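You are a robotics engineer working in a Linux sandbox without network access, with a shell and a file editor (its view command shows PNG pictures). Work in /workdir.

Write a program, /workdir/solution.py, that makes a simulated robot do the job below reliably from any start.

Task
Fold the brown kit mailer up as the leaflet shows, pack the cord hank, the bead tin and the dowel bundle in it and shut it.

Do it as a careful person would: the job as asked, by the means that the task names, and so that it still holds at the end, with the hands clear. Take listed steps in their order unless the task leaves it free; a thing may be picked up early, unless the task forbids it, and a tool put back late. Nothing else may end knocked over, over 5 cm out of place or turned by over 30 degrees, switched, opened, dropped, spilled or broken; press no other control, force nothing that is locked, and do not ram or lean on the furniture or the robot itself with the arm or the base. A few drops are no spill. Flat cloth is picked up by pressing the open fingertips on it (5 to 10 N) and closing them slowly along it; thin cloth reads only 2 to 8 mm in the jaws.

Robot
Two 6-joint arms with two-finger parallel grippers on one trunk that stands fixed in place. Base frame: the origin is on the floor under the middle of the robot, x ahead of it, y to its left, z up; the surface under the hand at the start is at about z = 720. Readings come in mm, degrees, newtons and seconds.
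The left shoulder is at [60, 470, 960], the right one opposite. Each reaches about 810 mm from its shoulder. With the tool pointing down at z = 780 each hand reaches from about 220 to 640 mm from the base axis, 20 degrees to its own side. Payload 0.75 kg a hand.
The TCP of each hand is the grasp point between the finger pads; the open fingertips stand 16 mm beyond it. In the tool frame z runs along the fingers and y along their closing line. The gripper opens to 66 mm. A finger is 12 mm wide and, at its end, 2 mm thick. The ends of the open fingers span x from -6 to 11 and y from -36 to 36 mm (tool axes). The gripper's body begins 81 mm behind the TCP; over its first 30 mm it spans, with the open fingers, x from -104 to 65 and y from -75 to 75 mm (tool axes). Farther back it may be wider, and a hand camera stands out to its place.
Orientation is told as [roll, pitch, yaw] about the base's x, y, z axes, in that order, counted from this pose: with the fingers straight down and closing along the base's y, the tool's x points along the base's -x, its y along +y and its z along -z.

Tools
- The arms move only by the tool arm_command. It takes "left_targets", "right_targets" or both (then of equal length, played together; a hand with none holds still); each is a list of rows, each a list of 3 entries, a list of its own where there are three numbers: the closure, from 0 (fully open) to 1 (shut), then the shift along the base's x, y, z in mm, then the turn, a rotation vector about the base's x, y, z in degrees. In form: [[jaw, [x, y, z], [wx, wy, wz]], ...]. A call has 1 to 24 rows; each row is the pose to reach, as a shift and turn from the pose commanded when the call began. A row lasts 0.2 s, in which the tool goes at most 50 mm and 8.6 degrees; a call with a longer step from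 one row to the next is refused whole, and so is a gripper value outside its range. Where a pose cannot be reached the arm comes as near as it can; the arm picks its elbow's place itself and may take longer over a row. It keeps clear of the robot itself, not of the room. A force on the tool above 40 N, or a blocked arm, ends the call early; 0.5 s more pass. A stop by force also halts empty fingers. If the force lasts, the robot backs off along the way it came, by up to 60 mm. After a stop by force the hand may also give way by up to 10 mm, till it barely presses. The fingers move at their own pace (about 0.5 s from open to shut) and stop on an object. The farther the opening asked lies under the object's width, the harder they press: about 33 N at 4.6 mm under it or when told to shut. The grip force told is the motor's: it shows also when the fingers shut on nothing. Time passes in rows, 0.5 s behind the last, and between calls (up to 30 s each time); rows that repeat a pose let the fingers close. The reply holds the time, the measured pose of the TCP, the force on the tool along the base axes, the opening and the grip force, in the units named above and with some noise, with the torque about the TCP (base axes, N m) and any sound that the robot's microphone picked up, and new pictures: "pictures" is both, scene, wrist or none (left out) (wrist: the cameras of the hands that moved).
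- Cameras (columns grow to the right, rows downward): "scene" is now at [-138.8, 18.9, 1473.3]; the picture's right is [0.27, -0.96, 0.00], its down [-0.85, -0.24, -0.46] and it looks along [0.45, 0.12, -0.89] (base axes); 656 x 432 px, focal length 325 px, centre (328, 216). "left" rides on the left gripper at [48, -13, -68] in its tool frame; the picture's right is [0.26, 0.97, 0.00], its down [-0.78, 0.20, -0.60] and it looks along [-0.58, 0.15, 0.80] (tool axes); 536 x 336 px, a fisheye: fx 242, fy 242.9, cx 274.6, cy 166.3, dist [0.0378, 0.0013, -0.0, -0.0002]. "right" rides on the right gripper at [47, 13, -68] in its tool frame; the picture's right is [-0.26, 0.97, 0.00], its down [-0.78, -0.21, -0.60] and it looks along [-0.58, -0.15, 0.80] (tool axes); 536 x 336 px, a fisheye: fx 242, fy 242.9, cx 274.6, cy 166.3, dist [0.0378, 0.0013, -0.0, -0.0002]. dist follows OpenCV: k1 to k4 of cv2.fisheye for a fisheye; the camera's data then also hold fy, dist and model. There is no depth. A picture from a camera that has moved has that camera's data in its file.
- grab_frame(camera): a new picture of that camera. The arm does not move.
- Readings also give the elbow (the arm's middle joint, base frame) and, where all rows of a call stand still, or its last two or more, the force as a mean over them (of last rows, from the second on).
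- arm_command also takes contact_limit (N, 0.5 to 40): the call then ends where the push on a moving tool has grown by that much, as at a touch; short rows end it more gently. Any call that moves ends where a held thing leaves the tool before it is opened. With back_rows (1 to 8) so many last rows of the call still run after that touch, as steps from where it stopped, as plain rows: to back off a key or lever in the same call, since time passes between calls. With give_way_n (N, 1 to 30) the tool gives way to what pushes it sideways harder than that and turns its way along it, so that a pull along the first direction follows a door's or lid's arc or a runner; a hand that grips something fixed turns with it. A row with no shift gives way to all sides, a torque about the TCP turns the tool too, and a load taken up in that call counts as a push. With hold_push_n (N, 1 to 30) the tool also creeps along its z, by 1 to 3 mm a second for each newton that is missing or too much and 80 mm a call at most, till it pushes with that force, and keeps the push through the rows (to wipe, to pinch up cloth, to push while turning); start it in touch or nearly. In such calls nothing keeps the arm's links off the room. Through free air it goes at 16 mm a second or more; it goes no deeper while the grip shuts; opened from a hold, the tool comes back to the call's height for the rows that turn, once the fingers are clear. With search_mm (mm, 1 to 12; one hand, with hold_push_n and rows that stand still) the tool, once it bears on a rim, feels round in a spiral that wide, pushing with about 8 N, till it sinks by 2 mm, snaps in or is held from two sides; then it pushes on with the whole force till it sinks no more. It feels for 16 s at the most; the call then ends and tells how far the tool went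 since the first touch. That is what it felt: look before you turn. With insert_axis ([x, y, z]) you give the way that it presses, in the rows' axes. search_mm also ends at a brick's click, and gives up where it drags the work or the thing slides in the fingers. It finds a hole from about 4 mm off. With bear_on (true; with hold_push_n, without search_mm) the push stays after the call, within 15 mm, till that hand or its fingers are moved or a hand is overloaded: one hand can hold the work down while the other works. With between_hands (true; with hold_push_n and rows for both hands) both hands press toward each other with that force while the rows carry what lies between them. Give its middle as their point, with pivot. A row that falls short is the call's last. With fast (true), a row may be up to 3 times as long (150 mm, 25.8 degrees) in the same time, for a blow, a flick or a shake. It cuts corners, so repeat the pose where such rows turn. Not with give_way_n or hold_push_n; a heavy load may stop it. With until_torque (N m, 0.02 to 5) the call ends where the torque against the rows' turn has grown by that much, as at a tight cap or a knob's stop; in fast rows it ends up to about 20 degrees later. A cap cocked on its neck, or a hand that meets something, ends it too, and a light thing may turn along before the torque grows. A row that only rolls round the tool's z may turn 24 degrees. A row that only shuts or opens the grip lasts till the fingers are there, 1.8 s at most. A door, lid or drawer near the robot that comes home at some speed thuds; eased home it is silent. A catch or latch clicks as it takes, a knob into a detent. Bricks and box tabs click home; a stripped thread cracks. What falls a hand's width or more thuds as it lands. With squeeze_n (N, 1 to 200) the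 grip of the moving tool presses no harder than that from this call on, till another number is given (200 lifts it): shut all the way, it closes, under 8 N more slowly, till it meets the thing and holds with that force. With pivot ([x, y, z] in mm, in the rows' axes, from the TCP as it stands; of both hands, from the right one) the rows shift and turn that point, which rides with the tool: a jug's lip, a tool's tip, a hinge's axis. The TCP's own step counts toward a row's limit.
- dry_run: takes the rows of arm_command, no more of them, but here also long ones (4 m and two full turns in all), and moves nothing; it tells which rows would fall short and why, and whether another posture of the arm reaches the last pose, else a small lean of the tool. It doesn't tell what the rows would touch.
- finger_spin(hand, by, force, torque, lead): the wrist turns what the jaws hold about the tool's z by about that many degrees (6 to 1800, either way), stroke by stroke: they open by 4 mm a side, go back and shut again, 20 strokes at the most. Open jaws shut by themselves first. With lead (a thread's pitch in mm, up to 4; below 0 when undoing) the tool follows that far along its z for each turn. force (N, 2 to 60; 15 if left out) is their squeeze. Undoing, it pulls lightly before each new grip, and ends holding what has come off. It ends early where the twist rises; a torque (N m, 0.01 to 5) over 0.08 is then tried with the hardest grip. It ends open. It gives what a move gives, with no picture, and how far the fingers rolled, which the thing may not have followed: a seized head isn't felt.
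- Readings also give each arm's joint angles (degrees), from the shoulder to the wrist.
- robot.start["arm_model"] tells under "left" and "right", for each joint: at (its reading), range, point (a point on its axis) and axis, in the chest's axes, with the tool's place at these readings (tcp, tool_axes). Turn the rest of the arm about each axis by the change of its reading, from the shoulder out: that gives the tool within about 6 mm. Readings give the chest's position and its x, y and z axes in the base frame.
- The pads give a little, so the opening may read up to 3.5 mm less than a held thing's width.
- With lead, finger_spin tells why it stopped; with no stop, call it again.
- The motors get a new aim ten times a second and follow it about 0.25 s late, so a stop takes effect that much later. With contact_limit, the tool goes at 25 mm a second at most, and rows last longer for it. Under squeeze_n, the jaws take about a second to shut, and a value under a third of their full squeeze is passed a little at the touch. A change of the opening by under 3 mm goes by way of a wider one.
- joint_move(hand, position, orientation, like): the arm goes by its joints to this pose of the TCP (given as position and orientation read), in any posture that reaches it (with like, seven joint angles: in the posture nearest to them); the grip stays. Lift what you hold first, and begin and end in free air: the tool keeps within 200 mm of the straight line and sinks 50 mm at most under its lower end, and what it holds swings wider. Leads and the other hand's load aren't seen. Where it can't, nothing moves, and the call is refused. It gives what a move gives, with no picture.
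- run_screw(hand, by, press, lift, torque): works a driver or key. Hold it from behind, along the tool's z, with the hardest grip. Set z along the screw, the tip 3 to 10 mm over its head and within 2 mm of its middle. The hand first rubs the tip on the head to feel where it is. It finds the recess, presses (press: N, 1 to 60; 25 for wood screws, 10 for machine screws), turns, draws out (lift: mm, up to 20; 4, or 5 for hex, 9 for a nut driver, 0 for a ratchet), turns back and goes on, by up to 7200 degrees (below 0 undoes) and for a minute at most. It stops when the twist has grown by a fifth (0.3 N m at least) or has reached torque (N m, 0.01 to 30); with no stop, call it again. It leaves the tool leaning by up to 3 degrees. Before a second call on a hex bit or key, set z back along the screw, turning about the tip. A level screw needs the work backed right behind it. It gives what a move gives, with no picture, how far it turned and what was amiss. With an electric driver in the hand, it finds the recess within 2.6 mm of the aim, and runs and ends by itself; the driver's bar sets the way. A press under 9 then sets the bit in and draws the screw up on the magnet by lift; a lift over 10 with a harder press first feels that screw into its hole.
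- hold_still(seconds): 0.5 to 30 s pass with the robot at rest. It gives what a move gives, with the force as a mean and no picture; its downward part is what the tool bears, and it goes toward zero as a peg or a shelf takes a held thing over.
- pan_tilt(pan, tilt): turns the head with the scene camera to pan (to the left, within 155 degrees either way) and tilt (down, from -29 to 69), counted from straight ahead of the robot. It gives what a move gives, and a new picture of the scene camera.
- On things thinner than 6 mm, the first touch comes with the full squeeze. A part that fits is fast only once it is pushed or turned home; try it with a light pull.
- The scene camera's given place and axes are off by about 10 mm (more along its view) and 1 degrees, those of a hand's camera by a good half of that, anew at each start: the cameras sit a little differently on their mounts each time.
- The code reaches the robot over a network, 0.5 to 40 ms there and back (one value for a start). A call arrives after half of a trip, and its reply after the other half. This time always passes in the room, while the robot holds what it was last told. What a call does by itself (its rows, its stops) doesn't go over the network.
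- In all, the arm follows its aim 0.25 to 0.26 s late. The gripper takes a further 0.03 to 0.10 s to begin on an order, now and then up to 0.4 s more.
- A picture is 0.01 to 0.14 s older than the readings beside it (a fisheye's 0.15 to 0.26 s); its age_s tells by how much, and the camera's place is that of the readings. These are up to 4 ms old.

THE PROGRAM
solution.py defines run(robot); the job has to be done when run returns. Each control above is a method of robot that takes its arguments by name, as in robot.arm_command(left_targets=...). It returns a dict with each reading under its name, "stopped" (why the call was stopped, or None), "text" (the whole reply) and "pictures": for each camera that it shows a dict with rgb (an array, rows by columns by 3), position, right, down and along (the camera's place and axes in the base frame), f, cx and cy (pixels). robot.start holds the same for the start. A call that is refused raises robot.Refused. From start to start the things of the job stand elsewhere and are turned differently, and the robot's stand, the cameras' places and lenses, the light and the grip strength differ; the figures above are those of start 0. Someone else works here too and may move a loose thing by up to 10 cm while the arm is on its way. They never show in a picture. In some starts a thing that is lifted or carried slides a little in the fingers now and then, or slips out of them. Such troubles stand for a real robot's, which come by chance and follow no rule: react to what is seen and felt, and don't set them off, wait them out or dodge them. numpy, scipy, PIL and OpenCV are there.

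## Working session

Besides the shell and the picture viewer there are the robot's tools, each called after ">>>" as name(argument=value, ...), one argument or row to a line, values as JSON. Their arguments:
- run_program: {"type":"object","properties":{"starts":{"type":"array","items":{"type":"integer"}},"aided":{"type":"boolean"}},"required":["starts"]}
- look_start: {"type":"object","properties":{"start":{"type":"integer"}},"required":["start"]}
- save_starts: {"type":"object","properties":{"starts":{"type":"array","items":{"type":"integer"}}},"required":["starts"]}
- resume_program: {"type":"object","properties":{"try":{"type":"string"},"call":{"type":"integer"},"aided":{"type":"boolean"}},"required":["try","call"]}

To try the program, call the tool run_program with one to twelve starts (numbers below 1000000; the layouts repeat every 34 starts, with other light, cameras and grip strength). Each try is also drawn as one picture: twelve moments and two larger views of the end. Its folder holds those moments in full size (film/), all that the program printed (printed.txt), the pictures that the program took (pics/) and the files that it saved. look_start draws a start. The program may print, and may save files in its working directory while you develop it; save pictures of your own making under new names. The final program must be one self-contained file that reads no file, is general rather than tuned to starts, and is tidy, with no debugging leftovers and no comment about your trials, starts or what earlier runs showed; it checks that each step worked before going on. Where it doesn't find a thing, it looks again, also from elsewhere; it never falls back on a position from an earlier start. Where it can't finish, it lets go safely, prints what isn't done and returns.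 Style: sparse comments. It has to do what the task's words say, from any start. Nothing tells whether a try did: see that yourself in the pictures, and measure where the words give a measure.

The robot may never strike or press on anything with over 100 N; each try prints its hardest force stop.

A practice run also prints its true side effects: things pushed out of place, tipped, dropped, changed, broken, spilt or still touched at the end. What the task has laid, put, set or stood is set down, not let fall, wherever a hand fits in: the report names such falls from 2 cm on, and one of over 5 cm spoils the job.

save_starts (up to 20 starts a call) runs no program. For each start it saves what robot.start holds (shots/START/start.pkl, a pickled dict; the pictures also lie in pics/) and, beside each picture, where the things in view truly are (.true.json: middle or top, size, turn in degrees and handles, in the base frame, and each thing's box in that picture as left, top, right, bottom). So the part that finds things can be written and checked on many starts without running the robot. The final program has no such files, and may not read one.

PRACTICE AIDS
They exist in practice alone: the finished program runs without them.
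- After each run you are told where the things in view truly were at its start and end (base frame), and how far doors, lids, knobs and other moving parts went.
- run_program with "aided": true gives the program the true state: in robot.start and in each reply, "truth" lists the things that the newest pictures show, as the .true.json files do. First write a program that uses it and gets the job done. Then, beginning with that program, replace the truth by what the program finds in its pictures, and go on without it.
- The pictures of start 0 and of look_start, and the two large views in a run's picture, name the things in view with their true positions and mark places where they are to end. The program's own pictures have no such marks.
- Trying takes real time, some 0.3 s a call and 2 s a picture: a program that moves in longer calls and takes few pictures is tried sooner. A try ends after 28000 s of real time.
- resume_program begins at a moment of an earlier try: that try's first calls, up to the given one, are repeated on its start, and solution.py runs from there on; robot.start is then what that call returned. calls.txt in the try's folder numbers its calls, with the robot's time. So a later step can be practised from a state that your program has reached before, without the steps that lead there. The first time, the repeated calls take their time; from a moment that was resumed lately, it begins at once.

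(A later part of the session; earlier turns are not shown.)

>>> run_program(
  starts=[3079,3080,3082,3083,3085,3086,3089,3090,3091,3093],
  aided=true,
)

```text
start 3079: the program ran to its end; ended at 1345 s after 559 calls; force stops 0; side effects: none; picture: runs/100_start3079/film.png
truly, at the start (base frame, mm): brown kit mailer middle [298.0, 55.0, 721.0], turned -116.0 degrees; cord hank middle [529.0, 265.0, 730.0], turned -61.0 degrees; brown kit mailer inside top [302.0, 53.0, 723.0], turned -116.0 degrees; bead tin middle [440.0, 331.0, 730.0], turned -54.0 degrees; dowel bundle middle [344.0, -212.0, 728.0], turned 89.0 degrees; yellow cord peg middle [327.0, 367.0, 730.0], turned -90.0 degrees; brown kit mailer left inner wall middle [381.0, 222.0, 721.0], turned to 0.0 degrees (shut 90.0, open 0.0); brown kit mailer left wall top middle [367.0, 194.0, 721.0], turned to 0.0 degrees (shut 90.0, open 0.0); brown kit mailer left front ear middle [276.0, 193.0, 721.0], turned to -0.0 degrees (shut 90.0, open 0.0); brown kit mailer left outer wall middle [353.0, 165.0, 721.0], turned to -0.0 degrees (shut 90.0, open 0.0); brown kit mailer left back ear middle [422.0, 120.0, 721.0], turned to 0.0 degrees (shut 90.0, open 0.0); green cord peg middle [492.0, 418.0, 730.0], turned -90.0 degrees; green swag cord middle [422.0, 460.0, 725.0]; yellow swag cord middle [239.0, 435.0, 724.0]; brown kit mailer right outer wall middle [244.0, -55.0, 721.0], turned to -0.0 degrees (shut 90.0, open 0.0); brown kit mailer right back ear middle [321.0, -83.0, 721.0], turned to 0.0 degrees (shut 90.0, open 0.0)
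truly, at the end (base frame, mm): brown kit mailer left wall top middle [402.0, 108.0, 780.0], turned to 90.3 degrees (shut 90.0, open 0.0); brown kit mailer right wall top middle [410.0, -72.0, 780.0], turned to 89.8 degrees (shut 90.0, open 0.0); brown kit mailer left lid wing middle [403.0, 100.0, 756.0], turned to 89.3 degrees (shut 90.0, open 0.0); brown kit mailer left outer wall middle [402.0, 111.0, 751.0], turned to 89.5 degrees (shut 90.0, open 0.0); brown kit mailer left inner wall middle [402.0, 104.0, 751.0], turned to 88.9 degrees (shut 90.0, open 0.0); brown kit mailer right lid wing middle [410.0, -64.0, 756.0], turned to 91.8 degrees (shut 90.0, open 0.0); brown kit mailer right outer wall middle [410.0, -76.0, 751.0], turned to 89.5 degrees (shut 90.0, open 0.0); brown kit mailer right inner wall middle [410.0, -69.0, 751.0], turned to 89.5 degrees (shut 90.0, open 0.0); brown kit mailer lid middle [406.0, 18.0, 777.0], turned to 91.2 degrees (shut 90.0, open 0.0); brown kit mailer front wall middle [351.0, 15.0, 750.0], turned to 89.1 degrees (shut 90.0, open 0.0); brown kit mailer back wall middle [459.0, 20.0, 751.0], turned to 91.3 degrees (shut 90.0, open 0.0); yellow cord peg middle [327.0, 367.0, 730.0], turned -90.0 degrees; yellow swag cord middle [239.0, 435.0, 724.0]; green cord peg middle [492.0, 418.0, 730.0], turned -90.0 degrees; green swag cord middle [422.0, 460.0, 725.0]; yellow cord peg middle [327.0, 503.0, 730.0], turned -90.0 degrees
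truly, parts that move: brown kit mailer left inner wall turns from 90 (shut) to 0 (open) degrees: 0 at the start, 0 to 113 on the way, 88.9 at the end; brown kit mailer left wall top turns from 90 (shut) to 0 (open) degrees: 0 at the start, -0.7 to 97 on the way, 90.3 at the end; brown kit mailer left front ear turns from 90 (shut) to 0 (open) degrees: -0 at the start, -13.7 to 151.1 on the way, 89.5 at the end; brown kit mailer left outer wall turns from 90 (shut) to 0 (open) degrees: -0 at the start, -0.5 to 90.5 on the way, 89.5 at the end; brown kit mailer left back ear turns from 90 (shut) to 0 (open) degrees: 0 at the start, -17.7 to 146.9 on the way, 89.4 at the end; brown kit mailer right outer wall turns from 90 (shut) to 0 (open) degrees: -0 at the start, -0.6 to 90.5 on the way, 89.5 at the end; brown kit mailer right back ear turns from 90 (shut) to 0 (open) degrees: 0 at the start, -17.7 to 144.7 on the way, 89.5 at the end; brown kit mailer right lid wing turns from 90 (shut) to 0 (open) degrees: 0 at the start, -15.5 to 154.9 on the way, 91.8 at the end

start 3080: the program ran to its end; ended at 1257 s after 556 calls; force stops 0; side effects: kit dowels was dropped, not set down; dowel bundle was let fall 11 cm into its place; picture: runs/100_start3080/film.png
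truly, at the start (base frame, mm): brown kit mailer middle [282.0, -105.0, 721.0], turned -101.0 degrees; cord hank middle [315.0, 170.0, 730.0], turned 141.0 degrees; brown kit mailer inside top [286.0, -106.0, 723.0], turned -101.0 degrees; bead tin middle [495.0, 84.0, 730.0], turned 176.0 degrees; dowel bundle middle [436.0, -321.0, 728.0], turned 153.0 degrees; brown kit mailer right back ear middle [339.0, -232.0, 721.0], turned to 0.0 degrees (shut 90.0, open 0.0); brown kit mailer left inner wall middle [319.0, 78.0, 721.0], turned to 0.0 degrees (shut 90.0, open 0.0); brown kit mailer left wall top middle [312.0, 47.0, 721.0], turned to 0.0 degrees (shut 90.0, open 0.0); brown kit mailer right lid wing middle [423.0, -239.0, 721.0], turned to 0.0 degrees (shut 90.0, open 0.0); brown kit mailer back wall middle [363.0, -121.0, 721.0], turned to -0.0 degrees (shut 90.0, open 0.0); brown kit mailer left outer wall middle [306.0, 15.0, 721.0], turned to -0.0 degrees (shut 90.0, open 0.0); brown kit mailer right outer wall middle [257.0, -225.0, 721.0], turned to -0.0 degrees (shut 90.0, open 0.0); brown kit mailer lid middle [443.0, -138.0, 721.0], turned to -0.0 degrees (shut 90.0, open 0.0); brown kit mailer right wall top middle [251.0, -257.0, 721.0], turned to 0.0 degrees (shut 90.0, open 0.0); brown kit mailer left back ear middle [384.0, -10.0, 721.0], turned to 0.0 degrees (shut 90.0, open 0.0); brown kit mailer right inner wall middle [245.0, -288.0, 721.0], turned to 0.0 degrees (shut 90.0, open 0.0)
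truly, at the end (base frame, mm): brown kit mailer middle [384.0, -29.0, 721.0], turned -91.0 degrees; cord hank middle [410.0, -55.0, 733.0], turned 87.0 degrees; brown kit mailer inside top [388.0, -29.0, 723.0], turned -91.0 degrees; bead tin middle [411.0, 16.0, 733.0], turned 135.0 degrees; dowel bundle middle [340.0, -266.0, 732.0], turned -119.0 degrees; brown kit mailer left wall top middle [385.0, 61.0, 780.0], turned to 90.4 degrees (shut 90.0, open 0.0); brown kit mailer left lid wing middle [445.0, 73.0, 832.0], turned to 1.2 degrees (shut 90.0, open 0.0); brown kit mailer right lid wing middle [443.0, -133.0, 832.0], turned to -2.2 degrees (shut 90.0, open 0.0); brown kit mailer right wall top middle [382.0, -120.0, 780.0], turned to 89.2 degrees (shut 90.0, open 0.0); brown kit mailer left front ear middle [352.0, 61.0, 751.0], turned to 89.4 degrees (shut 90.0, open 0.0); brown kit mailer right front ear middle [349.0, -119.0, 751.0], turned to 89.4 degrees (shut 90.0, open 0.0); brown kit mailer left outer wall middle [385.0, 64.0, 751.0], turned to 89.5 degrees (shut 90.0, open 0.0); brown kit mailer right outer wall middle [382.0, -123.0, 751.0], turned to 89.5 degrees (shut 90.0, open 0.0); brown kit mailer left inner wall middle [385.0, 57.0, 751.0], turned to 88.9 degrees (shut 90.0, open 0.0); brown kit mailer right inner wall middle [382.0, -116.0, 751.0], turned to 90.1 degrees (shut 90.0, open 0.0); brown kit mailer left back ear middle [418.0, 60.0, 751.0], turned to 89.4 degrees (shut 90.0, open 0.0)
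truly, parts that move: brown kit mailer right back ear turns from 90 (shut) to 0 (open) degrees: 0 at the start, -18.3 to 144.8 on the way, 89.4 at the end; brown kit mailer left inner wall turns from 90 (shut) to 0 (open) degrees: 0 at the start, 0 to 108.5 on the way, 88.9 at the end; brown kit mailer left wall top turns from 90 (shut) to 0 (open) degrees: 0 at the start, -0.8 to 92.6 on the way, 90.4 at the end; brown kit mailer right lid wing turns from 90 (shut) to 0 (open) degrees: 0 at the start, -19.7 to 39.1 on the way, -2.2 at the end; brown kit mailer back wall turns from 90 (shut) to 0 (open) degrees: -0 at the start, -0 to 97.3 on the way, 84.3 at the end; brown kit mailer left outer wall turns from 90 (shut) to 0 (open) degrees: -0 at the start, -0.7 to 91 on the way, 89.5 at the end; brown kit mailer right outer wall turns from 90 (shut) to 0 (open) degrees: -0 at the start, -0.6 to 91 on the way, 89.5 at the end; brown kit mailer lid turns from 90 (shut) to 0 (open) degrees: -0 at the start, -0 to 11.5 on the way, 5 at the end

start 3082: the program ran to its end; ended at 1352 s after 547 calls; force stops 0; side effects: none; picture: runs/100_start3082/film.png
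truly, at the start (base frame, mm): brown kit mailer middle [255.0, 64.0, 721.0], turned -98.0 degrees; cord hank middle [516.0, 271.0, 730.0], turned 108.0 degrees; brown kit mailer inside top [259.0, 63.0, 723.0], turned -98.0 degrees; bead tin middle [438.0, 381.0, 730.0], turned 69.0 degrees; dowel bundle middle [486.0, -170.0, 728.0], turned 23.0 degrees; brown kit mailer right back ear middle [320.0, -60.0, 721.0], turned to 0.0 degrees (shut 90.0, open 0.0); brown kit mailer right lid wing middle [404.0, -61.0, 721.0], turned to 0.0 degrees (shut 90.0, open 0.0); brown kit mailer right outer wall middle [238.0, -57.0, 721.0], turned to -0.0 degrees (shut 90.0, open 0.0); brown kit mailer back wall middle [338.0, 52.0, 721.0], turned to -0.0 degrees (shut 90.0, open 0.0); brown kit mailer right wall top middle [233.0, -89.0, 721.0], turned to 0.0 degrees (shut 90.0, open 0.0); brown kit mailer lid middle [418.0, 41.0, 721.0], turned to -0.0 degrees (shut 90.0, open 0.0); brown kit mailer right inner wall middle [229.0, -121.0, 721.0], turned to 0.0 degrees (shut 90.0, open 0.0); brown kit mailer tuck flap middle [495.0, 30.0, 721.0], turned to -0.0 degrees (shut 90.0, open 0.0); brown kit mailer right front ear middle [158.0, -37.0, 721.0], turned to -0.0 degrees (shut 90.0, open 0.0); yellow cord peg middle [327.0, 467.0, 730.0], turned -90.0 degrees; brown kit mailer front wall middle [173.0, 76.0, 721.0], turned to 0.0 degrees (shut 90.0, open 0.0)
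truly, at the end (base frame, mm): brown kit mailer left wall top middle [408.0, 94.0, 779.0], turned to 93.4 degrees (shut 90.0, open 0.0); brown kit mailer right wall top middle [414.0, -86.0, 780.0], turned to 89.9 degrees (shut 90.0, open 0.0); brown kit mailer left lid wing middle [409.0, 86.0, 756.0], turned to 90.1 degrees (shut 90.0, open 0.0); brown kit mailer left outer wall middle [408.0, 98.0, 751.0], turned to 89.5 degrees (shut 90.0, open 0.0); brown kit mailer left inner wall middle [408.0, 91.0, 751.0], turned to 85.9 degrees (shut 90.0, open 0.0); brown kit mailer right lid wing middle [414.0, -77.0, 756.0], turned to 92.1 degrees (shut 90.0, open 0.0); brown kit mailer right outer wall middle [414.0, -89.0, 751.0], turned to 89.5 degrees (shut 90.0, open 0.0); brown kit mailer right inner wall middle [413.0, -82.0, 751.0], turned to 89.4 degrees (shut 90.0, open 0.0); brown kit mailer lid middle [411.0, 4.0, 777.0], turned to 91.2 degrees (shut 90.0, open 0.0); brown kit mailer front wall middle [356.0, 2.0, 750.0], turned to 89.1 degrees (shut 90.0, open 0.0); brown kit mailer back wall middle [464.0, 6.0, 751.0], turned to 91.3 degrees (shut 90.0, open 0.0); yellow cord peg middle [327.0, 467.0, 730.0], turned -90.0 degrees; mailer leaflet middle [708.0, 76.0, 838.0], turned -90.0 degrees; green cord peg middle [492.0, 518.0, 730.0], turned -90.0 degrees; yellow swag cord middle [239.0, 535.0, 724.0]
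truly, parts that move: brown kit mailer right back ear turns from 90 (shut) to 0 (open) degrees: 0 at the start, -17.5 to 147.8 on the way, 89.4 at the end; brown kit mailer right lid wing turns from 90 (shut) to 0 (open) degrees: 0 at the start, -19.7 to 155.4 on the way, 92.1 at the end; brown kit mailer right outer wall turns from 90 (shut) to 0 (open) degrees: -0 at the start, -0.2 to 90.7 on the way, 89.5 at the end; brown kit mailer back wall turns from 90 (shut) to 0 (open) degrees: -0 at the start, -0 to 95.9 on the way, 91.3 at the end; brown kit mailer right wall top turns from 90 (shut) to 0 (open) degrees: 0 at the start, -0.6 to 98 on the way, 89.9 at the end; brown kit mailer lid turns from 90 (shut) to 0 (open) degrees: -0 at the start, -4.9 to 91.2 on the way, 91.2 at the end; brown kit mailer right inner wall turns from 90 (shut) to 0 (open) degrees: 0 at the start, 0 to 109.1 on the way, 89.4 at the end; brown kit mailer tuck flap turns from 90 (shut) to 0 (open) degrees: -0 at the start, -0 to 116.9 on the way, 88.4 at the end

start 3083: the program ran to its end; ended at 1370 s after 558 calls; force stops 0; side effects: none; picture: runs/100_start3083/film.png
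truly, at the start (base frame, mm): brown kit mailer middle [282.0, 138.0, 721.0], turned -102.0 degrees; cord hank middle [528.0, 389.0, 730.0], turned 69.0 degrees; brown kit mailer inside top [286.0, 138.0, 723.0], turned -102.0 degrees; bead tin middle [433.0, 296.0, 730.0], turned -180.0 degrees; dowel bundle middle [438.0, -190.0, 728.0], turned 140.0 degrees; brown kit mailer left inner wall middle [320.0, 321.0, 721.0], turned to 0.0 degrees (shut 90.0, open 0.0); brown kit mailer left wall top middle [313.0, 290.0, 721.0], turned to 0.0 degrees (shut 90.0, open 0.0); brown kit mailer left outer wall middle [307.0, 258.0, 721.0], turned to -0.0 degrees (shut 90.0, open 0.0); yellow cord peg middle [327.0, 467.0, 730.0], turned -90.0 degrees; brown kit mailer left back ear middle [385.0, 233.0, 721.0], turned to 0.0 degrees (shut 90.0, open 0.0); brown kit mailer left front ear middle [225.0, 266.0, 721.0], turned to -0.0 degrees (shut 90.0, open 0.0); brown kit mailer left lid wing middle [464.0, 206.0, 721.0], turned to 0.0 degrees (shut 90.0, open 0.0); brown kit mailer right outer wall middle [256.0, 19.0, 721.0], turned to -0.0 degrees (shut 90.0, open 0.0); brown kit mailer right wall top middle [250.0, -13.0, 721.0], turned to 0.0 degrees (shut 90.0, open 0.0); brown kit mailer right back ear middle [338.0, 11.0, 721.0], turned to 0.0 degrees (shut 90.0, open 0.0); brown kit mailer right inner wall middle [243.0, -44.0, 721.0], turned to 0.0 degrees (shut 90.0, open 0.0)
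truly, at the end (base frame, mm): brown kit mailer left wall top middle [416.0, 99.0, 779.0], turned to 92.8 degrees (shut 90.0, open 0.0); brown kit mailer right wall top middle [435.0, -81.0, 780.0], turned to 89.9 degrees (shut 90.0, open 0.0); brown kit mailer left outer wall middle [415.0, 102.0, 751.0], turned to 89.5 degrees (shut 90.0, open 0.0); brown kit mailer left lid wing middle [417.0, 89.0, 756.0], turned to 94.1 degrees (shut 90.0, open 0.0); brown kit mailer right outer wall middle [435.0, -84.0, 751.0], turned to 89.5 degrees (shut 90.0, open 0.0); brown kit mailer right lid wing middle [434.0, -70.0, 756.0], turned to 96.8 degrees (shut 90.0, open 0.0); brown kit mailer left inner wall middle [416.0, 95.0, 751.0], turned to 86.5 degrees (shut 90.0, open 0.0); brown kit mailer right inner wall middle [434.0, -77.0, 751.0], turned to 89.4 degrees (shut 90.0, open 0.0); brown kit mailer lid middle [425.0, 9.0, 777.0], turned to 91.2 degrees (shut 90.0, open 0.0); brown kit mailer front wall middle [371.0, 3.0, 750.0], turned to 89.1 degrees (shut 90.0, open 0.0); brown kit mailer back wall middle [478.0, 15.0, 751.0], turned to 91.3 degrees (shut 90.0, open 0.0); yellow cord peg middle [327.0, 467.0, 730.0], turned -90.0 degrees; mailer leaflet middle [709.0, 70.0, 838.0], turned -90.0 degrees; green cord peg middle [492.0, 518.0, 730.0], turned -90.0 degrees; yellow swag cord middle [239.0, 535.0, 724.0]
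truly, parts that move: brown kit mailer left inner wall turns from 90 (shut) to 0 (open) degrees: 0 at the start, 0 to 109.4 on the way, 86.5 at the end; brown kit mailer left wall top turns from 90 (shut) to 0 (open) degrees: 0 at the start, -0.8 to 97.9 on the way, 92.8 at the end; brown kit mailer left outer wall turns from 90 (shut) to 0 (open) degrees: -0 at the start, -0.3 to 90.6 on the way, 89.5 at the end; brown kit mailer left back ear turns from 90 (shut) to 0 (open) degrees: 0 at the start, -19 to 148.2 on the way, 89.4 at the end; brown kit mailer left front ear turns from 90 (shut) to 0 (open) degrees: -0 at the start, -18.6 to 153.9 on the way, 89.5 at the end; brown kit mailer left lid wing turns from 90 (shut) to 0 (open) degrees: 0 at the start, -0.1 to 158.8 on the way, 94.1 at the end; brown kit mailer right outer wall turns from 90 (shut) to 0 (open) degrees: -0 at the start, -1.4 to 90.5 on the way, 89.5 at the end; brown kit mailer right wall top turns from 90 (shut) to 0 (open) degrees: 0 at the start, -0.7 to 98.5 on the way, 89.9 at the end

start 3085: the program ran to its end; ended at 1028 s after 417 calls; force stops 0; side effects: kit beads was dropped, not set down; bead tin was let fall 10 cm into its place; picture: runs/100_start3085/film.png
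truly, at the start (base frame, mm): brown kit mailer middle [284.0, -128.0, 721.0], turned -68.0 degrees; cord hank middle [343.0, 106.0, 730.0], turned 11.0 degrees; brown kit mailer inside top [288.0, -126.0, 723.0], turned -68.0 degrees; bead tin middle [357.0, 203.0, 730.0], turned 9.0 degrees; dowel bundle middle [443.0, -347.0, 728.0], turned -121.0 degrees; brown kit mailer right back ear middle [403.0, -202.0, 721.0], turned to 0.0 degrees (shut 90.0, open 0.0); brown kit mailer right inner wall middle [355.0, -301.0, 721.0], turned to 0.0 degrees (shut 90.0, open 0.0); brown kit mailer right lid wing middle [476.0, -161.0, 721.0], turned to 0.0 degrees (shut 90.0, open 0.0); brown kit mailer right wall top middle [343.0, -271.0, 721.0], turned to 0.0 degrees (shut 90.0, open 0.0); brown kit mailer right outer wall middle [331.0, -241.0, 721.0], turned to -0.0 degrees (shut 90.0, open 0.0); brown kit mailer back wall middle [361.0, -97.0, 721.0], turned to -0.0 degrees (shut 90.0, open 0.0); brown kit mailer lid middle [437.0, -66.0, 721.0], turned to -0.0 degrees (shut 90.0, open 0.0); brown kit mailer right front ear middle [252.0, -264.0, 721.0], turned to -0.0 degrees (shut 90.0, open 0.0); brown kit mailer left back ear middle [317.0, 8.0, 721.0], turned to 0.0 degrees (shut 90.0, open 0.0); brown kit mailer left inner wall middle [214.0, 45.0, 721.0], turned to 0.0 degrees (shut 90.0, open 0.0); brown kit mailer left wall top middle [226.0, 15.0, 721.0], turned to 0.0 degrees (shut 90.0, open 0.0)
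truly, at the end (base frame, mm): brown kit mailer middle [402.0, -22.0, 722.0], turned -87.0 degrees; cord hank middle [431.0, -45.0, 733.0], turned 92.0 degrees; brown kit mailer inside top [406.0, -22.0, 723.0], turned -87.0 degrees; bead tin middle [394.0, 147.0, 742.0], turned -68.0 degrees; dowel bundle middle [443.0, -347.0, 728.0], turned -121.0 degrees; brown kit mailer right lid wing middle [471.0, -122.0, 832.0], turned to -2.5 degrees (shut 90.0, open 0.0); yellow cord peg middle [327.0, 317.0, 730.0], turned -90.0 degrees; brown kit mailer left lid wing middle [458.0, 84.0, 832.0], turned to 0.2 degrees (shut 90.0, open 0.0); brown kit mailer right wall top middle [408.0, -112.0, 779.0], turned to 91.2 degrees (shut 90.0, open 0.0); brown kit mailer right front ear middle [375.0, -114.0, 751.0], turned to 89.4 degrees (shut 90.0, open 0.0); brown kit mailer tuck flap middle [470.0, -18.0, 909.0], turned to 0.1 degrees (shut 90.0, open 0.0); brown kit mailer right outer wall middle [408.0, -116.0, 751.0], turned to 89.5 degrees (shut 90.0, open 0.0); brown kit mailer left wall top middle [397.0, 68.0, 779.0], turned to 95.0 degrees (shut 90.0, open 0.0); brown kit mailer right inner wall middle [407.0, -109.0, 751.0], turned to 88.1 degrees (shut 90.0, open 0.0); brown kit mailer right back ear middle [440.0, -110.0, 751.0], turned to 89.4 degrees (shut 90.0, open 0.0); yellow swag cord middle [239.0, 385.0, 724.0]
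truly, parts that move: brown kit mailer right back ear turns from 90 (shut) to 0 (open) degrees: 0 at the start, -18.5 to 144.7 on the way, 89.4 at the end; brown kit mailer right inner wall turns from 90 (shut) to 0 (open) degrees: 0 at the start, 0 to 111.6 on the way, 88.1 at the end; brown kit mailer right lid wing turns from 90 (shut) to 0 (open) degrees: 0 at the start, -18.2 to 41.4 on the way, -2.5 at the end; brown kit mailer right wall top turns from 90 (shut) to 0 (open) degrees: 0 at the start, -0.9 to 98 on the way, 91.2 at the end; brown kit mailer right outer wall turns from 90 (shut) to 0 (open) degrees: -0 at the start, -0.1 to 90.6 on the way, 89.5 at the end; brown kit mailer back wall turns from 90 (shut) to 0 (open) degrees: -0 at the start, -0.1 to 92.9 on the way, 85.6 at the end; brown kit mailer lid turns from 90 (shut) to 0 (open) degrees: -0 at the start, -0 to 8.6 on the way, 0.3 at the end; brown kit mailer right front ear turns from 90 (shut) to 0 (open) degrees: -0 at the start, -20.2 to 154.9 on the way, 89.4 at the end

start 3086: the program ran to its end; ended at 1389 s after 554 calls; force stops 0; side effects: none; picture: runs/100_start3086/film.png
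truly, at the start (base frame, mm): brown kit mailer middle [314.0, 117.0, 721.0], turned -109.0 degrees; cord hank middle [503.0, 351.0, 730.0], turned -163.0 degrees; brown kit mailer inside top [318.0, 115.0, 723.0], turned -109.0 degrees; bead tin middle [530.0, 276.0, 730.0], turned 162.0 degrees; dowel bundle middle [463.0, -222.0, 728.0], turned 103.0 degrees; brown kit mailer right inner wall middle [253.0, -60.0, 721.0], turned to 0.0 degrees (shut 90.0, open 0.0); brown kit mailer right wall top middle [263.0, -30.0, 721.0], turned to 0.0 degrees (shut 90.0, open 0.0); brown kit mailer right outer wall middle [274.0, 1.0, 721.0], turned to -0.0 degrees (shut 90.0, open 0.0); brown kit mailer right back ear middle [354.0, -18.0, 721.0], turned to 0.0 degrees (shut 90.0, open 0.0); brown kit mailer right front ear middle [200.0, 36.0, 721.0], turned to -0.0 degrees (shut 90.0, open 0.0); brown kit mailer right lid wing middle [436.0, -35.0, 721.0], turned to 0.0 degrees (shut 90.0, open 0.0); brown kit mailer back wall middle [393.0, 89.0, 721.0], turned to -0.0 degrees (shut 90.0, open 0.0); brown kit mailer left inner wall middle [375.0, 293.0, 721.0], turned to 0.0 degrees (shut 90.0, open 0.0); brown kit mailer left wall top middle [365.0, 263.0, 721.0], turned to 0.0 degrees (shut 90.0, open 0.0); brown kit mailer front wall middle [236.0, 144.0, 721.0], turned to 0.0 degrees (shut 90.0, open 0.0); brown kit mailer left outer wall middle [354.0, 232.0, 721.0], turned to -0.0 degrees (shut 90.0, open 0.0)
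truly, at the end (base frame, mm): brown kit mailer left wall top middle [394.0, 108.0, 779.0], turned to 90.8 degrees (shut 90.0, open 0.0); brown kit mailer right wall top middle [406.0, -72.0, 779.0], turned to 91.7 degrees (shut 90.0, open 0.0); brown kit mailer left outer wall middle [393.0, 111.0, 751.0], turned to 89.5 degrees (shut 90.0, open 0.0); brown kit mailer right outer wall middle [407.0, -76.0, 751.0], turned to 89.5 degrees (shut 90.0, open 0.0); brown kit mailer left lid wing middle [395.0, 98.0, 756.0], turned to 94.0 degrees (shut 90.0, open 0.0); brown kit mailer right lid wing middle [406.0, -62.0, 756.0], turned to 94.7 degrees (shut 90.0, open 0.0); brown kit mailer left inner wall middle [394.0, 104.0, 751.0], turned to 88.5 degrees (shut 90.0, open 0.0); brown kit mailer right inner wall middle [406.0, -68.0, 751.0], turned to 87.6 degrees (shut 90.0, open 0.0); brown kit mailer lid middle [400.0, 18.0, 777.0], turned to 91.2 degrees (shut 90.0, open 0.0); brown kit mailer front wall middle [346.0, 14.0, 750.0], turned to 89.1 degrees (shut 90.0, open 0.0); brown kit mailer back wall middle [453.0, 22.0, 751.0], turned to 91.3 degrees (shut 90.0, open 0.0); yellow cord peg middle [377.0, 467.0, 730.0], turned -90.0 degrees; yellow swag cord middle [289.0, 535.0, 724.0]
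truly, parts that move: brown kit mailer right inner wall turns from 90 (shut) to 0 (open) degrees: 0 at the start, 0 to 107.8 on the way, 87.6 at the end; brown kit mailer right wall top turns from 90 (shut) to 0 (open) degrees: 0 at the start, -0.7 to 96.8 on the way, 91.7 at the end; brown kit mailer right outer wall turns from 90 (shut) to 0 (open) degrees: -0 at the start, -0.6 to 90.6 on the way, 89.5 at the end; brown kit mailer right back ear turns from 90 (shut) to 0 (open) degrees: 0 at the start, -16.9 to 145.3 on the way, 89.5 at the end; brown kit mailer right front ear turns from 90 (shut) to 0 (open) degrees: -0 at the start, -16.3 to 151.9 on the way, 89.5 at the end; brown kit mailer right lid wing turns from 90 (shut) to 0 (open) degrees: 0 at the start, -16.7 to 159.5 on the way, 94.7 at the end; brown kit mailer back wall turns from 90 (shut) to 0 (open) degrees: -0 at the start, -0.1 to 94.6 on the way, 91.3 at the end; brown kit mailer left inner wall turns from 90 (shut) to 0 (open) degrees: 0 at the start, 0 to 108.7 on the way, 88.5 at the end

start 3089: the program ran to its end; ended at 1477 s after 602 calls; force stops 0; side effects: none; picture: runs/100_start3089/film.png
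truly, at the start (base frame, mm): brown kit mailer middle [320.0, 11.0, 721.0], turned -120.0 degrees; cord hank middle [424.0, 289.0, 730.0], turned -149.0 degrees; brown kit mailer inside top [324.0, 9.0, 723.0], turned -120.0 degrees; bead tin middle [257.0, 243.0, 730.0], turned -170.0 degrees; dowel bundle middle [370.0, -285.0, 728.0], turned 78.0 degrees; brown kit mailer right back ear middle [334.0, -129.0, 721.0], turned to 0.0 degrees (shut 90.0, open 0.0); green cord peg middle [492.0, 468.0, 730.0], turned -90.0 degrees; brown kit mailer right outer wall middle [259.0, -95.0, 721.0], turned to -0.0 degrees (shut 90.0, open 0.0); brown kit mailer back wall middle [392.0, -31.0, 721.0], turned to -0.0 degrees (shut 90.0, open 0.0); brown kit mailer right wall top middle [242.0, -123.0, 721.0], turned to 0.0 degrees (shut 90.0, open 0.0); brown kit mailer right lid wing middle [411.0, -162.0, 721.0], turned to 0.0 degrees (shut 90.0, open 0.0); brown kit mailer left inner wall middle [415.0, 172.0, 721.0], turned to 0.0 degrees (shut 90.0, open 0.0); yellow cord peg middle [327.0, 417.0, 730.0], turned -90.0 degrees; brown kit mailer right inner wall middle [226.0, -150.0, 721.0], turned to 0.0 degrees (shut 90.0, open 0.0); brown kit mailer lid middle [463.0, -72.0, 721.0], turned to -0.0 degrees (shut 90.0, open 0.0); brown kit mailer left wall top middle [398.0, 145.0, 721.0], turned to 0.0 degrees (shut 90.0, open 0.0)
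truly, at the end (base frame, mm): brown kit mailer left wall top middle [394.0, 104.0, 779.0], turned to 91.7 degrees (shut 90.0, open 0.0); brown kit mailer right wall top middle [415.0, -75.0, 780.0], turned to 90.0 degrees (shut 90.0, open 0.0); brown kit mailer left lid wing middle [395.0, 96.0, 756.0], turned to 89.0 degrees (shut 90.0, open 0.0); brown kit mailer left outer wall middle [393.0, 107.0, 751.0], turned to 89.5 degrees (shut 90.0, open 0.0); brown kit mailer left inner wall middle [394.0, 100.0, 751.0], turned to 87.6 degrees (shut 90.0, open 0.0); brown kit mailer right lid wing middle [414.0, -67.0, 756.0], turned to 89.7 degrees (shut 90.0, open 0.0); brown kit mailer right outer wall middle [415.0, -79.0, 751.0], turned to 89.5 degrees (shut 90.0, open 0.0); brown kit mailer right inner wall middle [414.0, -72.0, 751.0], turned to 89.3 degrees (shut 90.0, open 0.0); brown kit mailer lid middle [404.0, 14.0, 777.0], turned to 91.2 degrees (shut 90.0, open 0.0); brown kit mailer front wall middle [350.0, 8.0, 750.0], turned to 89.1 degrees (shut 90.0, open 0.0); brown kit mailer back wall middle [457.0, 20.0, 751.0], turned to 91.3 degrees (shut 90.0, open 0.0); yellow cord peg middle [327.0, 417.0, 730.0], turned -90.0 degrees; yellow swag cord middle [239.0, 485.0, 724.0]; green cord peg middle [492.0, 468.0, 730.0], turned -90.0 degrees; green swag cord middle [422.0, 510.0, 725.0]; mailer leaflet middle [711.0, 21.0, 838.0], turned -90.0 degrees
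truly, parts that move: brown kit mailer right back ear turns from 90 (shut) to 0 (open) degrees: 0 at the start, -19.5 to 143.8 on the way, 89.5 at the end; brown kit mailer right outer wall turns from 90 (shut) to 0 (open) degrees: -0 at the start, -1.5 to 90.5 on the way, 89.5 at the end; brown kit mailer back wall turns from 90 (shut) to 0 (open) degrees: -0 at the start, -0.1 to 95.6 on the way, 91.3 at the end; brown kit mailer right wall top turns from 90 (shut) to 0 (open) degrees: 0 at the start, -0.8 to 98.1 on the way, 90 at the end; brown kit mailer right lid wing turns from 90 (shut) to 0 (open) degrees: 0 at the start, -18.7 to 151.5 on the way, 89.7 at the end; brown kit mailer left inner wall turns from 90 (shut) to 0 (open) degrees: 0 at the start, 0 to 108.6 on the way, 87.6 at the end; brown kit mailer right inner wall turns from 90 (shut) to 0 (open) degrees: 0 at the start, 0 to 104.1 on the way, 89.3 at the end; brown kit mailer lid turns from 90 (shut) to 0 (open) degrees: -0 at the start, -5.4 to 91.2 on the way, 91.2 at the end

start 3090: the program ran to its end; ended at 447 s after 143 calls; force stops 0; side effects: none; picture: runs/100_start3090/film.png
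truly, at the start (base frame, mm): brown kit mailer middle [300.0, 156.0, 721.0], turned -123.0 degrees; cord hank middle [501.0, 425.0, 730.0], turned 30.0 degrees; brown kit mailer inside top [303.0, 154.0, 723.0], turned -123.0 degrees; bead tin middle [509.0, 316.0, 730.0], turned -41.0 degrees; dowel bundle middle [479.0, -193.0, 728.0], turned 166.0 degrees; yellow cord peg middle [327.0, 467.0, 730.0], turned -90.0 degrees; green cord peg middle [492.0, 518.0, 730.0], turned -90.0 degrees; brown kit mailer left inner wall middle [402.0, 313.0, 721.0], turned to 0.0 degrees (shut 90.0, open 0.0); green swag cord middle [422.0, 560.0, 725.0]; brown kit mailer left wall top middle [384.0, 286.0, 721.0], turned to 0.0 degrees (shut 90.0, open 0.0); brown kit mailer left front ear middle [294.0, 296.0, 721.0], turned to -0.0 degrees (shut 90.0, open 0.0); yellow cord peg middle [327.0, 603.0, 730.0], turned -90.0 degrees; brown kit mailer left outer wall middle [367.0, 259.0, 721.0], turned to -0.0 degrees (shut 90.0, open 0.0); yellow swag cord middle [239.0, 535.0, 724.0]; green cord peg middle [492.0, 602.0, 730.0], turned -90.0 degrees; brown kit mailer right lid wing middle [382.0, -20.0, 721.0], turned to 0.0 degrees (shut 90.0, open 0.0)
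truly, at the end (base frame, mm): brown kit mailer middle [300.0, 156.0, 722.0], turned -123.0 degrees; cord hank middle [501.0, 425.0, 730.0], turned 30.0 degrees; brown kit mailer inside top [304.0, 154.0, 723.0], turned -123.0 degrees; bead tin middle [509.0, 316.0, 730.0], turned -41.0 degrees; dowel bundle middle [479.0, -193.0, 728.0], turned 166.0 degrees; brown kit mailer left front ear middle [294.0, 296.0, 722.0], turned to -0.0 degrees (shut 90.0, open 0.0); brown kit mailer right front ear middle [170.0, 106.0, 722.0], turned to 0.0 degrees (shut 90.0, open 0.0); brown kit mailer left wall top middle [385.0, 286.0, 722.0], turned to -0.3 degrees (shut 90.0, open 0.0); brown kit mailer right wall top middle [216.0, 27.0, 722.0], turned to -0.0 degrees (shut 90.0, open 0.0); brown kit mailer left outer wall middle [367.0, 259.0, 722.0], turned to -0.0 degrees (shut 90.0, open 0.0); brown kit mailer right outer wall middle [233.0, 54.0, 722.0], turned to 0.0 degrees (shut 90.0, open 0.0); brown kit mailer left inner wall middle [402.0, 313.0, 722.0], turned to 0.4 degrees (shut 90.0, open 0.0); brown kit mailer right inner wall middle [199.0, 0.0, 722.0], turned to -0.0 degrees (shut 90.0, open 0.0); yellow cord peg middle [327.0, 467.0, 730.0], turned -90.0 degrees; brown kit mailer front wall middle [231.0, 202.0, 722.0], turned to -0.0 degrees (shut 90.0, open 0.0); brown kit mailer left back ear middle [431.0, 207.0, 722.0], turned to -0.0 degrees (shut 90.0, open 0.0)
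truly, parts that move: brown kit mailer left inner wall turns from 90 (shut) to 0 (open) degrees: 0 at the start, 0 to 0.4 on the way, 0.4 at the end; brown kit mailer left wall top turns from 90 (shut) to 0 (open) degrees: 0 at the start, -0.3 to 0 on the way, -0.3 at the end; brown kit mailer left front ear turns from 90 (shut) to 0 (open) degrees: -0 at the start, -0 to -0 on the way, -0 at the end; brown kit mailer left outer wall turns from 90 (shut) to 0 (open) degrees: -0 at the start, -0.1 to -0 on the way, -0 at the end; brown kit mailer right lid wing turns from 90 (shut) to 0 (open) degrees: 0 at the start, 0 to 0 on the way, 0 at the end; brown kit mailer left back ear turns from 90 (shut) to 0 (open) degrees: 0 at the start, 0 to 0 on the way, -0 at the end; brown kit mailer front wall turns from 90 (shut) to 0 (open) degrees: 0 at the start, 0 to 0 on the way, -0 at the end; brown kit mailer back wall turns from 90 (shut) to 0 (open) degrees: -0 at the start, -0 to -0 on the way, -0 at the end

start 3091: the program ran to its end; ended at 1396 s after 577 calls; force stops 1, the hardest at 40 N; side effects: kit beads was dropped, not set down; bead tin was let fall 16 cm into its place; picture: runs/100_start3091/film.png
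truly, at the start (base frame, mm): brown kit mailer middle [348.0, 32.0, 721.0], turned -75.0 degrees; cord hank middle [410.0, 279.0, 730.0], turned 98.0 degrees; brown kit mailer inside top [351.0, 34.0, 723.0], turned -75.0 degrees; bead tin middle [482.0, 324.0, 730.0], turned -30.0 degrees; dowel bundle middle [538.0, -269.0, 728.0], turned 158.0 degrees; brown kit mailer right front ear middle [299.0, -99.0, 721.0], turned to -0.0 degrees (shut 90.0, open 0.0); brown kit mailer front wall middle [268.0, 10.0, 721.0], turned to 0.0 degrees (shut 90.0, open 0.0); brown kit mailer right outer wall middle [380.0, -86.0, 721.0], turned to -0.0 degrees (shut 90.0, open 0.0); brown kit mailer right wall top middle [389.0, -117.0, 721.0], turned to 0.0 degrees (shut 90.0, open 0.0); yellow cord peg middle [377.0, 417.0, 730.0], turned -90.0 degrees; brown kit mailer right inner wall middle [397.0, -147.0, 721.0], turned to 0.0 degrees (shut 90.0, open 0.0); brown kit mailer left back ear middle [396.0, 164.0, 721.0], turned to 0.0 degrees (shut 90.0, open 0.0); brown kit mailer left lid wing middle [479.0, 176.0, 721.0], turned to 0.0 degrees (shut 90.0, open 0.0); brown kit mailer left inner wall middle [298.0, 212.0, 721.0], turned to 0.0 degrees (shut 90.0, open 0.0); brown kit mailer left wall top middle [306.0, 182.0, 721.0], turned to 0.0 degrees (shut 90.0, open 0.0); brown kit mailer right back ear middle [456.0, -55.0, 721.0], turned to 0.0 degrees (shut 90.0, open 0.0)
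truly, at the end (base frame, mm): brown kit mailer middle [394.0, 4.0, 721.0], turned -83.0 degrees; cord hank middle [428.0, -15.0, 733.0], turned 96.0 degrees; brown kit mailer inside top [398.0, 4.0, 723.0], turned -83.0 degrees; bead tin middle [620.0, 227.0, 730.0], turned -115.0 degrees; dowel bundle middle [479.0, -343.0, 728.0], turned 135.0 degrees; brown kit mailer left lid wing middle [446.0, 114.0, 832.0], turned to 0.3 degrees (shut 90.0, open 0.0); brown kit mailer right lid wing middle [470.0, -91.0, 832.0], turned to -1.9 degrees (shut 90.0, open 0.0); brown kit mailer left wall top middle [383.0, 94.0, 780.0], turned to 88.6 degrees (shut 90.0, open 0.0); brown kit mailer right wall top middle [404.0, -86.0, 780.0], turned to 89.9 degrees (shut 90.0, open 0.0); brown kit mailer tuck flap middle [465.0, 12.0, 909.0], turned to 0.1 degrees (shut 90.0, open 0.0); brown kit mailer left outer wall middle [383.0, 97.0, 751.0], turned to 89.5 degrees (shut 90.0, open 0.0); brown kit mailer left front ear middle [352.0, 90.0, 750.0], turned to 89.4 degrees (shut 90.0, open 0.0); brown kit mailer right front ear middle [373.0, -89.0, 750.0], turned to 89.4 degrees (shut 90.0, open 0.0); yellow cord peg middle [377.0, 417.0, 730.0], turned -90.0 degrees; brown kit mailer left inner wall middle [384.0, 90.0, 751.0], turned to 90.7 degrees (shut 90.0, open 0.0); brown kit mailer left back ear middle [416.0, 97.0, 751.0], turned to 89.4 degrees (shut 90.0, open 0.0)
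truly, parts that move: brown kit mailer right front ear turns from 90 (shut) to 0 (open) degrees: -0 at the start, -22 to 147.5 on the way, 89.4 at the end; brown kit mailer front wall turns from 90 (shut) to 0 (open) degrees: 0 at the start, 0 to 145.7 on the way, 86.6 at the end; brown kit mailer right outer wall turns from 90 (shut) to 0 (open) degrees: -0 at the start, -2 to 90.5 on the way, 89.5 at the end; brown kit mailer right wall top turns from 90 (shut) to 0 (open) degrees: 0 at the start, -0.7 to 98.5 on the way, 89.9 at the end; brown kit mailer right inner wall turns from 90 (shut) to 0 (open) degrees: 0 at the start, 0 to 104.8 on the way, 89.4 at the end; brown kit mailer left back ear turns from 90 (shut) to 0 (open) degrees: 0 at the start, -19.5 to 143.5 on the way, 89.4 at the end; brown kit mailer left lid wing turns from 90 (shut) to 0 (open) degrees: 0 at the start, 0 to 0.4 on the way, 0.3 at the end; brown kit mailer left inner wall turns from 90 (shut) to 0 (open) degrees: 0 at the start, 0 to 122.2 on the way, 90.7 at the end

start 3093: the program ran to its end; ended at 1518 s after 607 calls; force stops 0; side effects: none; picture: runs/100_start3093/film.png
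truly, at the start (base frame, mm): brown kit mailer middle [244.0, 111.0, 721.0], turned -78.0 degrees; cord hank middle [540.0, 274.0, 730.0], turned 102.0 degrees; brown kit mailer inside top [248.0, 112.0, 723.0], turned -78.0 degrees; bead tin middle [416.0, 349.0, 730.0], turned -45.0 degrees; dowel bundle middle [434.0, -171.0, 728.0], turned -32.0 degrees; brown kit mailer right back ear middle [348.0, 17.0, 721.0], turned to 0.0 degrees (shut 90.0, open 0.0); yellow cord peg middle [327.0, 417.0, 730.0], turned -90.0 degrees; green cord peg middle [492.0, 468.0, 730.0], turned -90.0 degrees; brown kit mailer right wall top middle [277.0, -40.0, 721.0], turned to 0.0 degrees (shut 90.0, open 0.0); brown kit mailer right outer wall middle [270.0, -9.0, 721.0], turned to -0.0 degrees (shut 90.0, open 0.0); brown kit mailer right inner wall middle [284.0, -72.0, 721.0], turned to 0.0 degrees (shut 90.0, open 0.0); brown kit mailer right lid wing middle [428.0, 45.0, 721.0], turned to 0.0 degrees (shut 90.0, open 0.0); brown kit mailer left lid wing middle [384.0, 247.0, 721.0], turned to 0.0 degrees (shut 90.0, open 0.0); green swag cord middle [422.0, 510.0, 725.0]; brown kit mailer back wall middle [326.0, 129.0, 721.0], turned to -0.0 degrees (shut 90.0, open 0.0); brown kit mailer right front ear middle [189.0, -18.0, 721.0], turned to -0.0 degrees (shut 90.0, open 0.0)
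truly, at the end (base frame, mm): brown kit mailer left wall top middle [395.0, 101.0, 779.0], turned to 92.6 degrees (shut 90.0, open 0.0); brown kit mailer right wall top middle [414.0, -79.0, 780.0], turned to 90.1 degrees (shut 90.0, open 0.0); brown kit mailer left lid wing middle [396.0, 92.0, 756.0], turned to 91.0 degrees (shut 90.0, open 0.0); brown kit mailer left outer wall middle [394.0, 104.0, 751.0], turned to 89.5 degrees (shut 90.0, open 0.0); brown kit mailer right outer wall middle [414.0, -82.0, 751.0], turned to 89.5 degrees (shut 90.0, open 0.0); brown kit mailer right lid wing middle [413.0, -69.0, 756.0], turned to 94.3 degrees (shut 90.0, open 0.0); brown kit mailer left inner wall middle [395.0, 97.0, 751.0], turned to 86.7 degrees (shut 90.0, open 0.0); brown kit mailer right inner wall middle [413.0, -75.0, 751.0], turned to 89.2 degrees (shut 90.0, open 0.0); brown kit mailer lid middle [404.0, 11.0, 777.0], turned to 91.2 degrees (shut 90.0, open 0.0); brown kit mailer front wall middle [350.0, 5.0, 750.0], turned to 89.1 degrees (shut 90.0, open 0.0); brown kit mailer tuck flap middle [353.0, 6.0, 749.0], turned to 88.3 degrees (shut 90.0, open 0.0); brown kit mailer back wall middle [457.0, 16.0, 751.0], turned to 91.3 degrees (shut 90.0, open 0.0); yellow cord peg middle [327.0, 417.0, 730.0], turned -90.0 degrees; yellow swag cord middle [239.0, 485.0, 724.0]; green cord peg middle [492.0, 468.0, 730.0], turned -90.0 degrees; mailer leaflet middle [709.0, 20.0, 838.0], turned -90.0 degrees
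truly, parts that move: brown kit mailer right back ear turns from 90 (shut) to 0 (open) degrees: 0 at the start, -18.7 to 150.1 on the way, 89.5 at the end; brown kit mailer right wall top turns from 90 (shut) to 0 (open) degrees: 0 at the start, -0.8 to 98.3 on the way, 90.1 at the end; brown kit mailer right outer wall turns from 90 (shut) to 0 (open) degrees: -0 at the start, -7.5 to 90.6 on the way, 89.5 at the end; brown kit mailer right inner wall turns from 90 (shut) to 0 (open) degrees: 0 at the start, -0.6 to 110.7 on the way, 89.2 at the end; brown kit mailer right lid wing turns from 90 (shut) to 0 (open) degrees: 0 at the start, -18.3 to 159 on the way, 94.3 at the end; brown kit mailer left lid wing turns from 90 (shut) to 0 (open) degrees: 0 at the start, 0 to 153.5 on the way, 91 at the end; brown kit mailer back wall turns from 90 (shut) to 0 (open) degrees: -0 at the start, -0 to 94 on the way, 91.3 at the end; brown kit mailer right front ear turns from 90 (shut) to 0 (open) degrees: -0 at the start, -19.8 to 154.2 on the way, 89.5 at the end
```

```bash
cd /workdir && for d in runs/100_*; do echo $d; sed -n '1,/== pack/p' $d/out.txt | grep -E 'PRINT|GAVE|CRASH' | cut -c1-110; sed -n '/== pack/,$p' $d/out.txt | grep -E 'LET GO|TOPPLE|FALLEN|search|PRINT|GAVE|CRASH|END' | grep -v 'let go$' | cut -c1-130; done
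```

```text
runs/100_start3079
LET GO cord hank [-26.2 256.6 168. ]
347 search 6 cord 0.95 [ -2.   0. 179.]
LET GO cord hank [-15.  232.3 120.6]
LET GO bead tin [ 43.6 233.8 128.6]
391 search 6 bead 0.84 [-1.  1. 39.]
LET GO bead tin [-27.3 255.2 167.9]
PRINT pack the bead tin: the bead tin is not in the fingers
LET GO dowel bundle [ -10.3 -219.1  141.5]
== END call 559 clock 1345 real 1271
runs/100_start3080
LET GO cord hank [ -6.3 165.8 177.6]
386 search 6 cord 0.80 [-8.  1.  0.]
LET GO cord hank [ 42.4 168.  116.7]
PRINT pack the cord hank: the cord hank is not in the fingers
413 search 6 cord 0.75 [-8.  2.  1.]
LET GO bead tin [-15.4 186.4 170.5]
446 search 6 bead 0.95 [  -4.   -0. -143.]
LET GO bead tin [-39.1 182.3  97. ]
LET GO dowel bundle [ -30.3 -250.5  169.9]
495 search 7 dowe 0.69 [ -1.   3. 180.]
PRINT pack the dowel bundle: the dowel bundle is not in the fingers
510 search 7 dowe 0.68 [ -1.   3. 180.]
PRINT pack the dowel bundle: the dowel bundle is not in the fingers
PRINT pack the dowel bundle: the dowel bundle is not in the fingers
537 search 7 dowe 0.68 [ -1.   3. 181.]
PRINT pack the dowel bundle: the dowel bundle is not in the fingers
PRINT pack the dowel bundle: the dowel bundle is not in the fingers
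GAVE UP could not pack the dowel bundle
runs/100_start3082
LET GO cord hank [-30. 250. 170.]
LET GO cord hank [  4.8 196.3 124.7]
LET GO bead tin [-26.9 256.7 166.8]
398 locate bead tin [352. 250.   0.] [353.5 250.7 146.6] FALLEN 180
400 locate bead tin [353. 253.   0.] [353.5 250.7 146.6] FALLEN 180
LET GO dowel bundle [ -30. -250.  170.]
== END call 547 clock 1352 real 1253
runs/100_start3083
LET GO cord hank [-28.1 260.8 164.9]
349 search 6 cord 0.91 [ -1.  -0. 183.]
LET GO cord hank [ -2.8 184.8 127.3]
LET GO bead tin [ 28.  185.2 136.2]
LET GO bead tin [-27.5 254.3 168.2]
LET GO dowel bundle [ -30.4 -249.5  169.9]
== END call 558 clock 1370 real 1254
runs/100_start3085
PRINT move the cord hank out of the way: the cord hank is not in the fingers
LET GO cord hank [-30. 250. 170.]
LET GO cord hank [ 12.7 234.8 119.2]
LET GO bead tin [ 12.1 208.3  96. ]
LET GO bead tin [  3.6 176.  123.5]
GAVE UP the bead tin is not to be seen
runs/100_start3086
PRINT lift the lid: a flap slid off the right fingertip
LET GO cord hank [-28.1 254.  168.7]
LET GO cord hank [ 10.7 198.5 124.9]
LET GO bead tin [-30. 250. 170.]
383 search 6 bead 0.87 [  -2.   -0. -100.]
LET GO bead tin [-30. 250. 170.]
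403 search 12 bead 0.76 [ -2.   0. -51.]
403 locate bead tin [609. 218.   0.] [611.3 217.7  50.8] FALLEN 180
405 locate bead tin [610. 220.   0.] [611.3 217.7  50.8] FALLEN 180
PRINT pack the dowel bundle: stopped in row 8 (right hand): the held thing left the tool; the commanded pose is now the measured o
== END call 554 clock 1389 real 1359
runs/100_start3089
PRINT turn in the left ears: an arm fell short
LET GO cord hank [-26.4 260.  165.5]
399 search 6 cord 0.80 [-5. -3. -0.]
LET GO cord hank [ -8.5 212.8 123.9]
LET GO bead tin [-31.3 194.1  99.6]
LET GO bead tin [-29.5 193.   97. ]
LET GO dowel bundle [ -21.3 -228.7  171.1]
== END call 602 clock 1477 real 1388
runs/100_start3090
PRINT move the dowel bundle out of the way: the dowel bundle is not to be seen
PRINT move the dowel bundle out of the way: the dowel bundle is not to be seen
PRINT move the dowel bundle out of the way: the dowel bundle is not to be seen
PRINT move the dowel bundle out of the way: the dowel bundle is not to be seen
PRINT move the dowel bundle out of the way: the dowel bundle is not to be seen
PRINT move the dowel bundle out of the way: the dowel bundle is not to be seen
GAVE UP could not move the dowel bundle out of the way
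runs/100_start3091
PRINT lift the lid: a flap slid off the right fingertip
PRINT lift the front wall: a flap slid off the right fingertip
PRINT lift the front wall: stopped in row 8 (left hand): the force on the tool passed its limit at 40 N (the r
LET GO cord hank [-27.  258.5 166.3]
LET GO cord hank [  4.4 166.  131.4]
LET GO bead tin [-19.7 203.6 171.8]
GAVE UP the bead tin is not to be seen
runs/100_start3093
PRINT lift the lid: a flap slid off the right fingertip
PRINT roll the right wall: a flap slid off the right fingertip
LET GO cord hank [-25.5 259.9 166.4]
397 search 6 cord 0.90 [-4.  2. -3.]
LET GO cord hank [ -7.1 213.1 124. ]
LET GO bead tin [ 36.3 252.3  71.8]
LET GO bead tin [ 28.7 202.8 126.6]
LET GO dowel bundle [ -14.  -206.9  171.6]
== END call 607 clock 1518 real 1408
```

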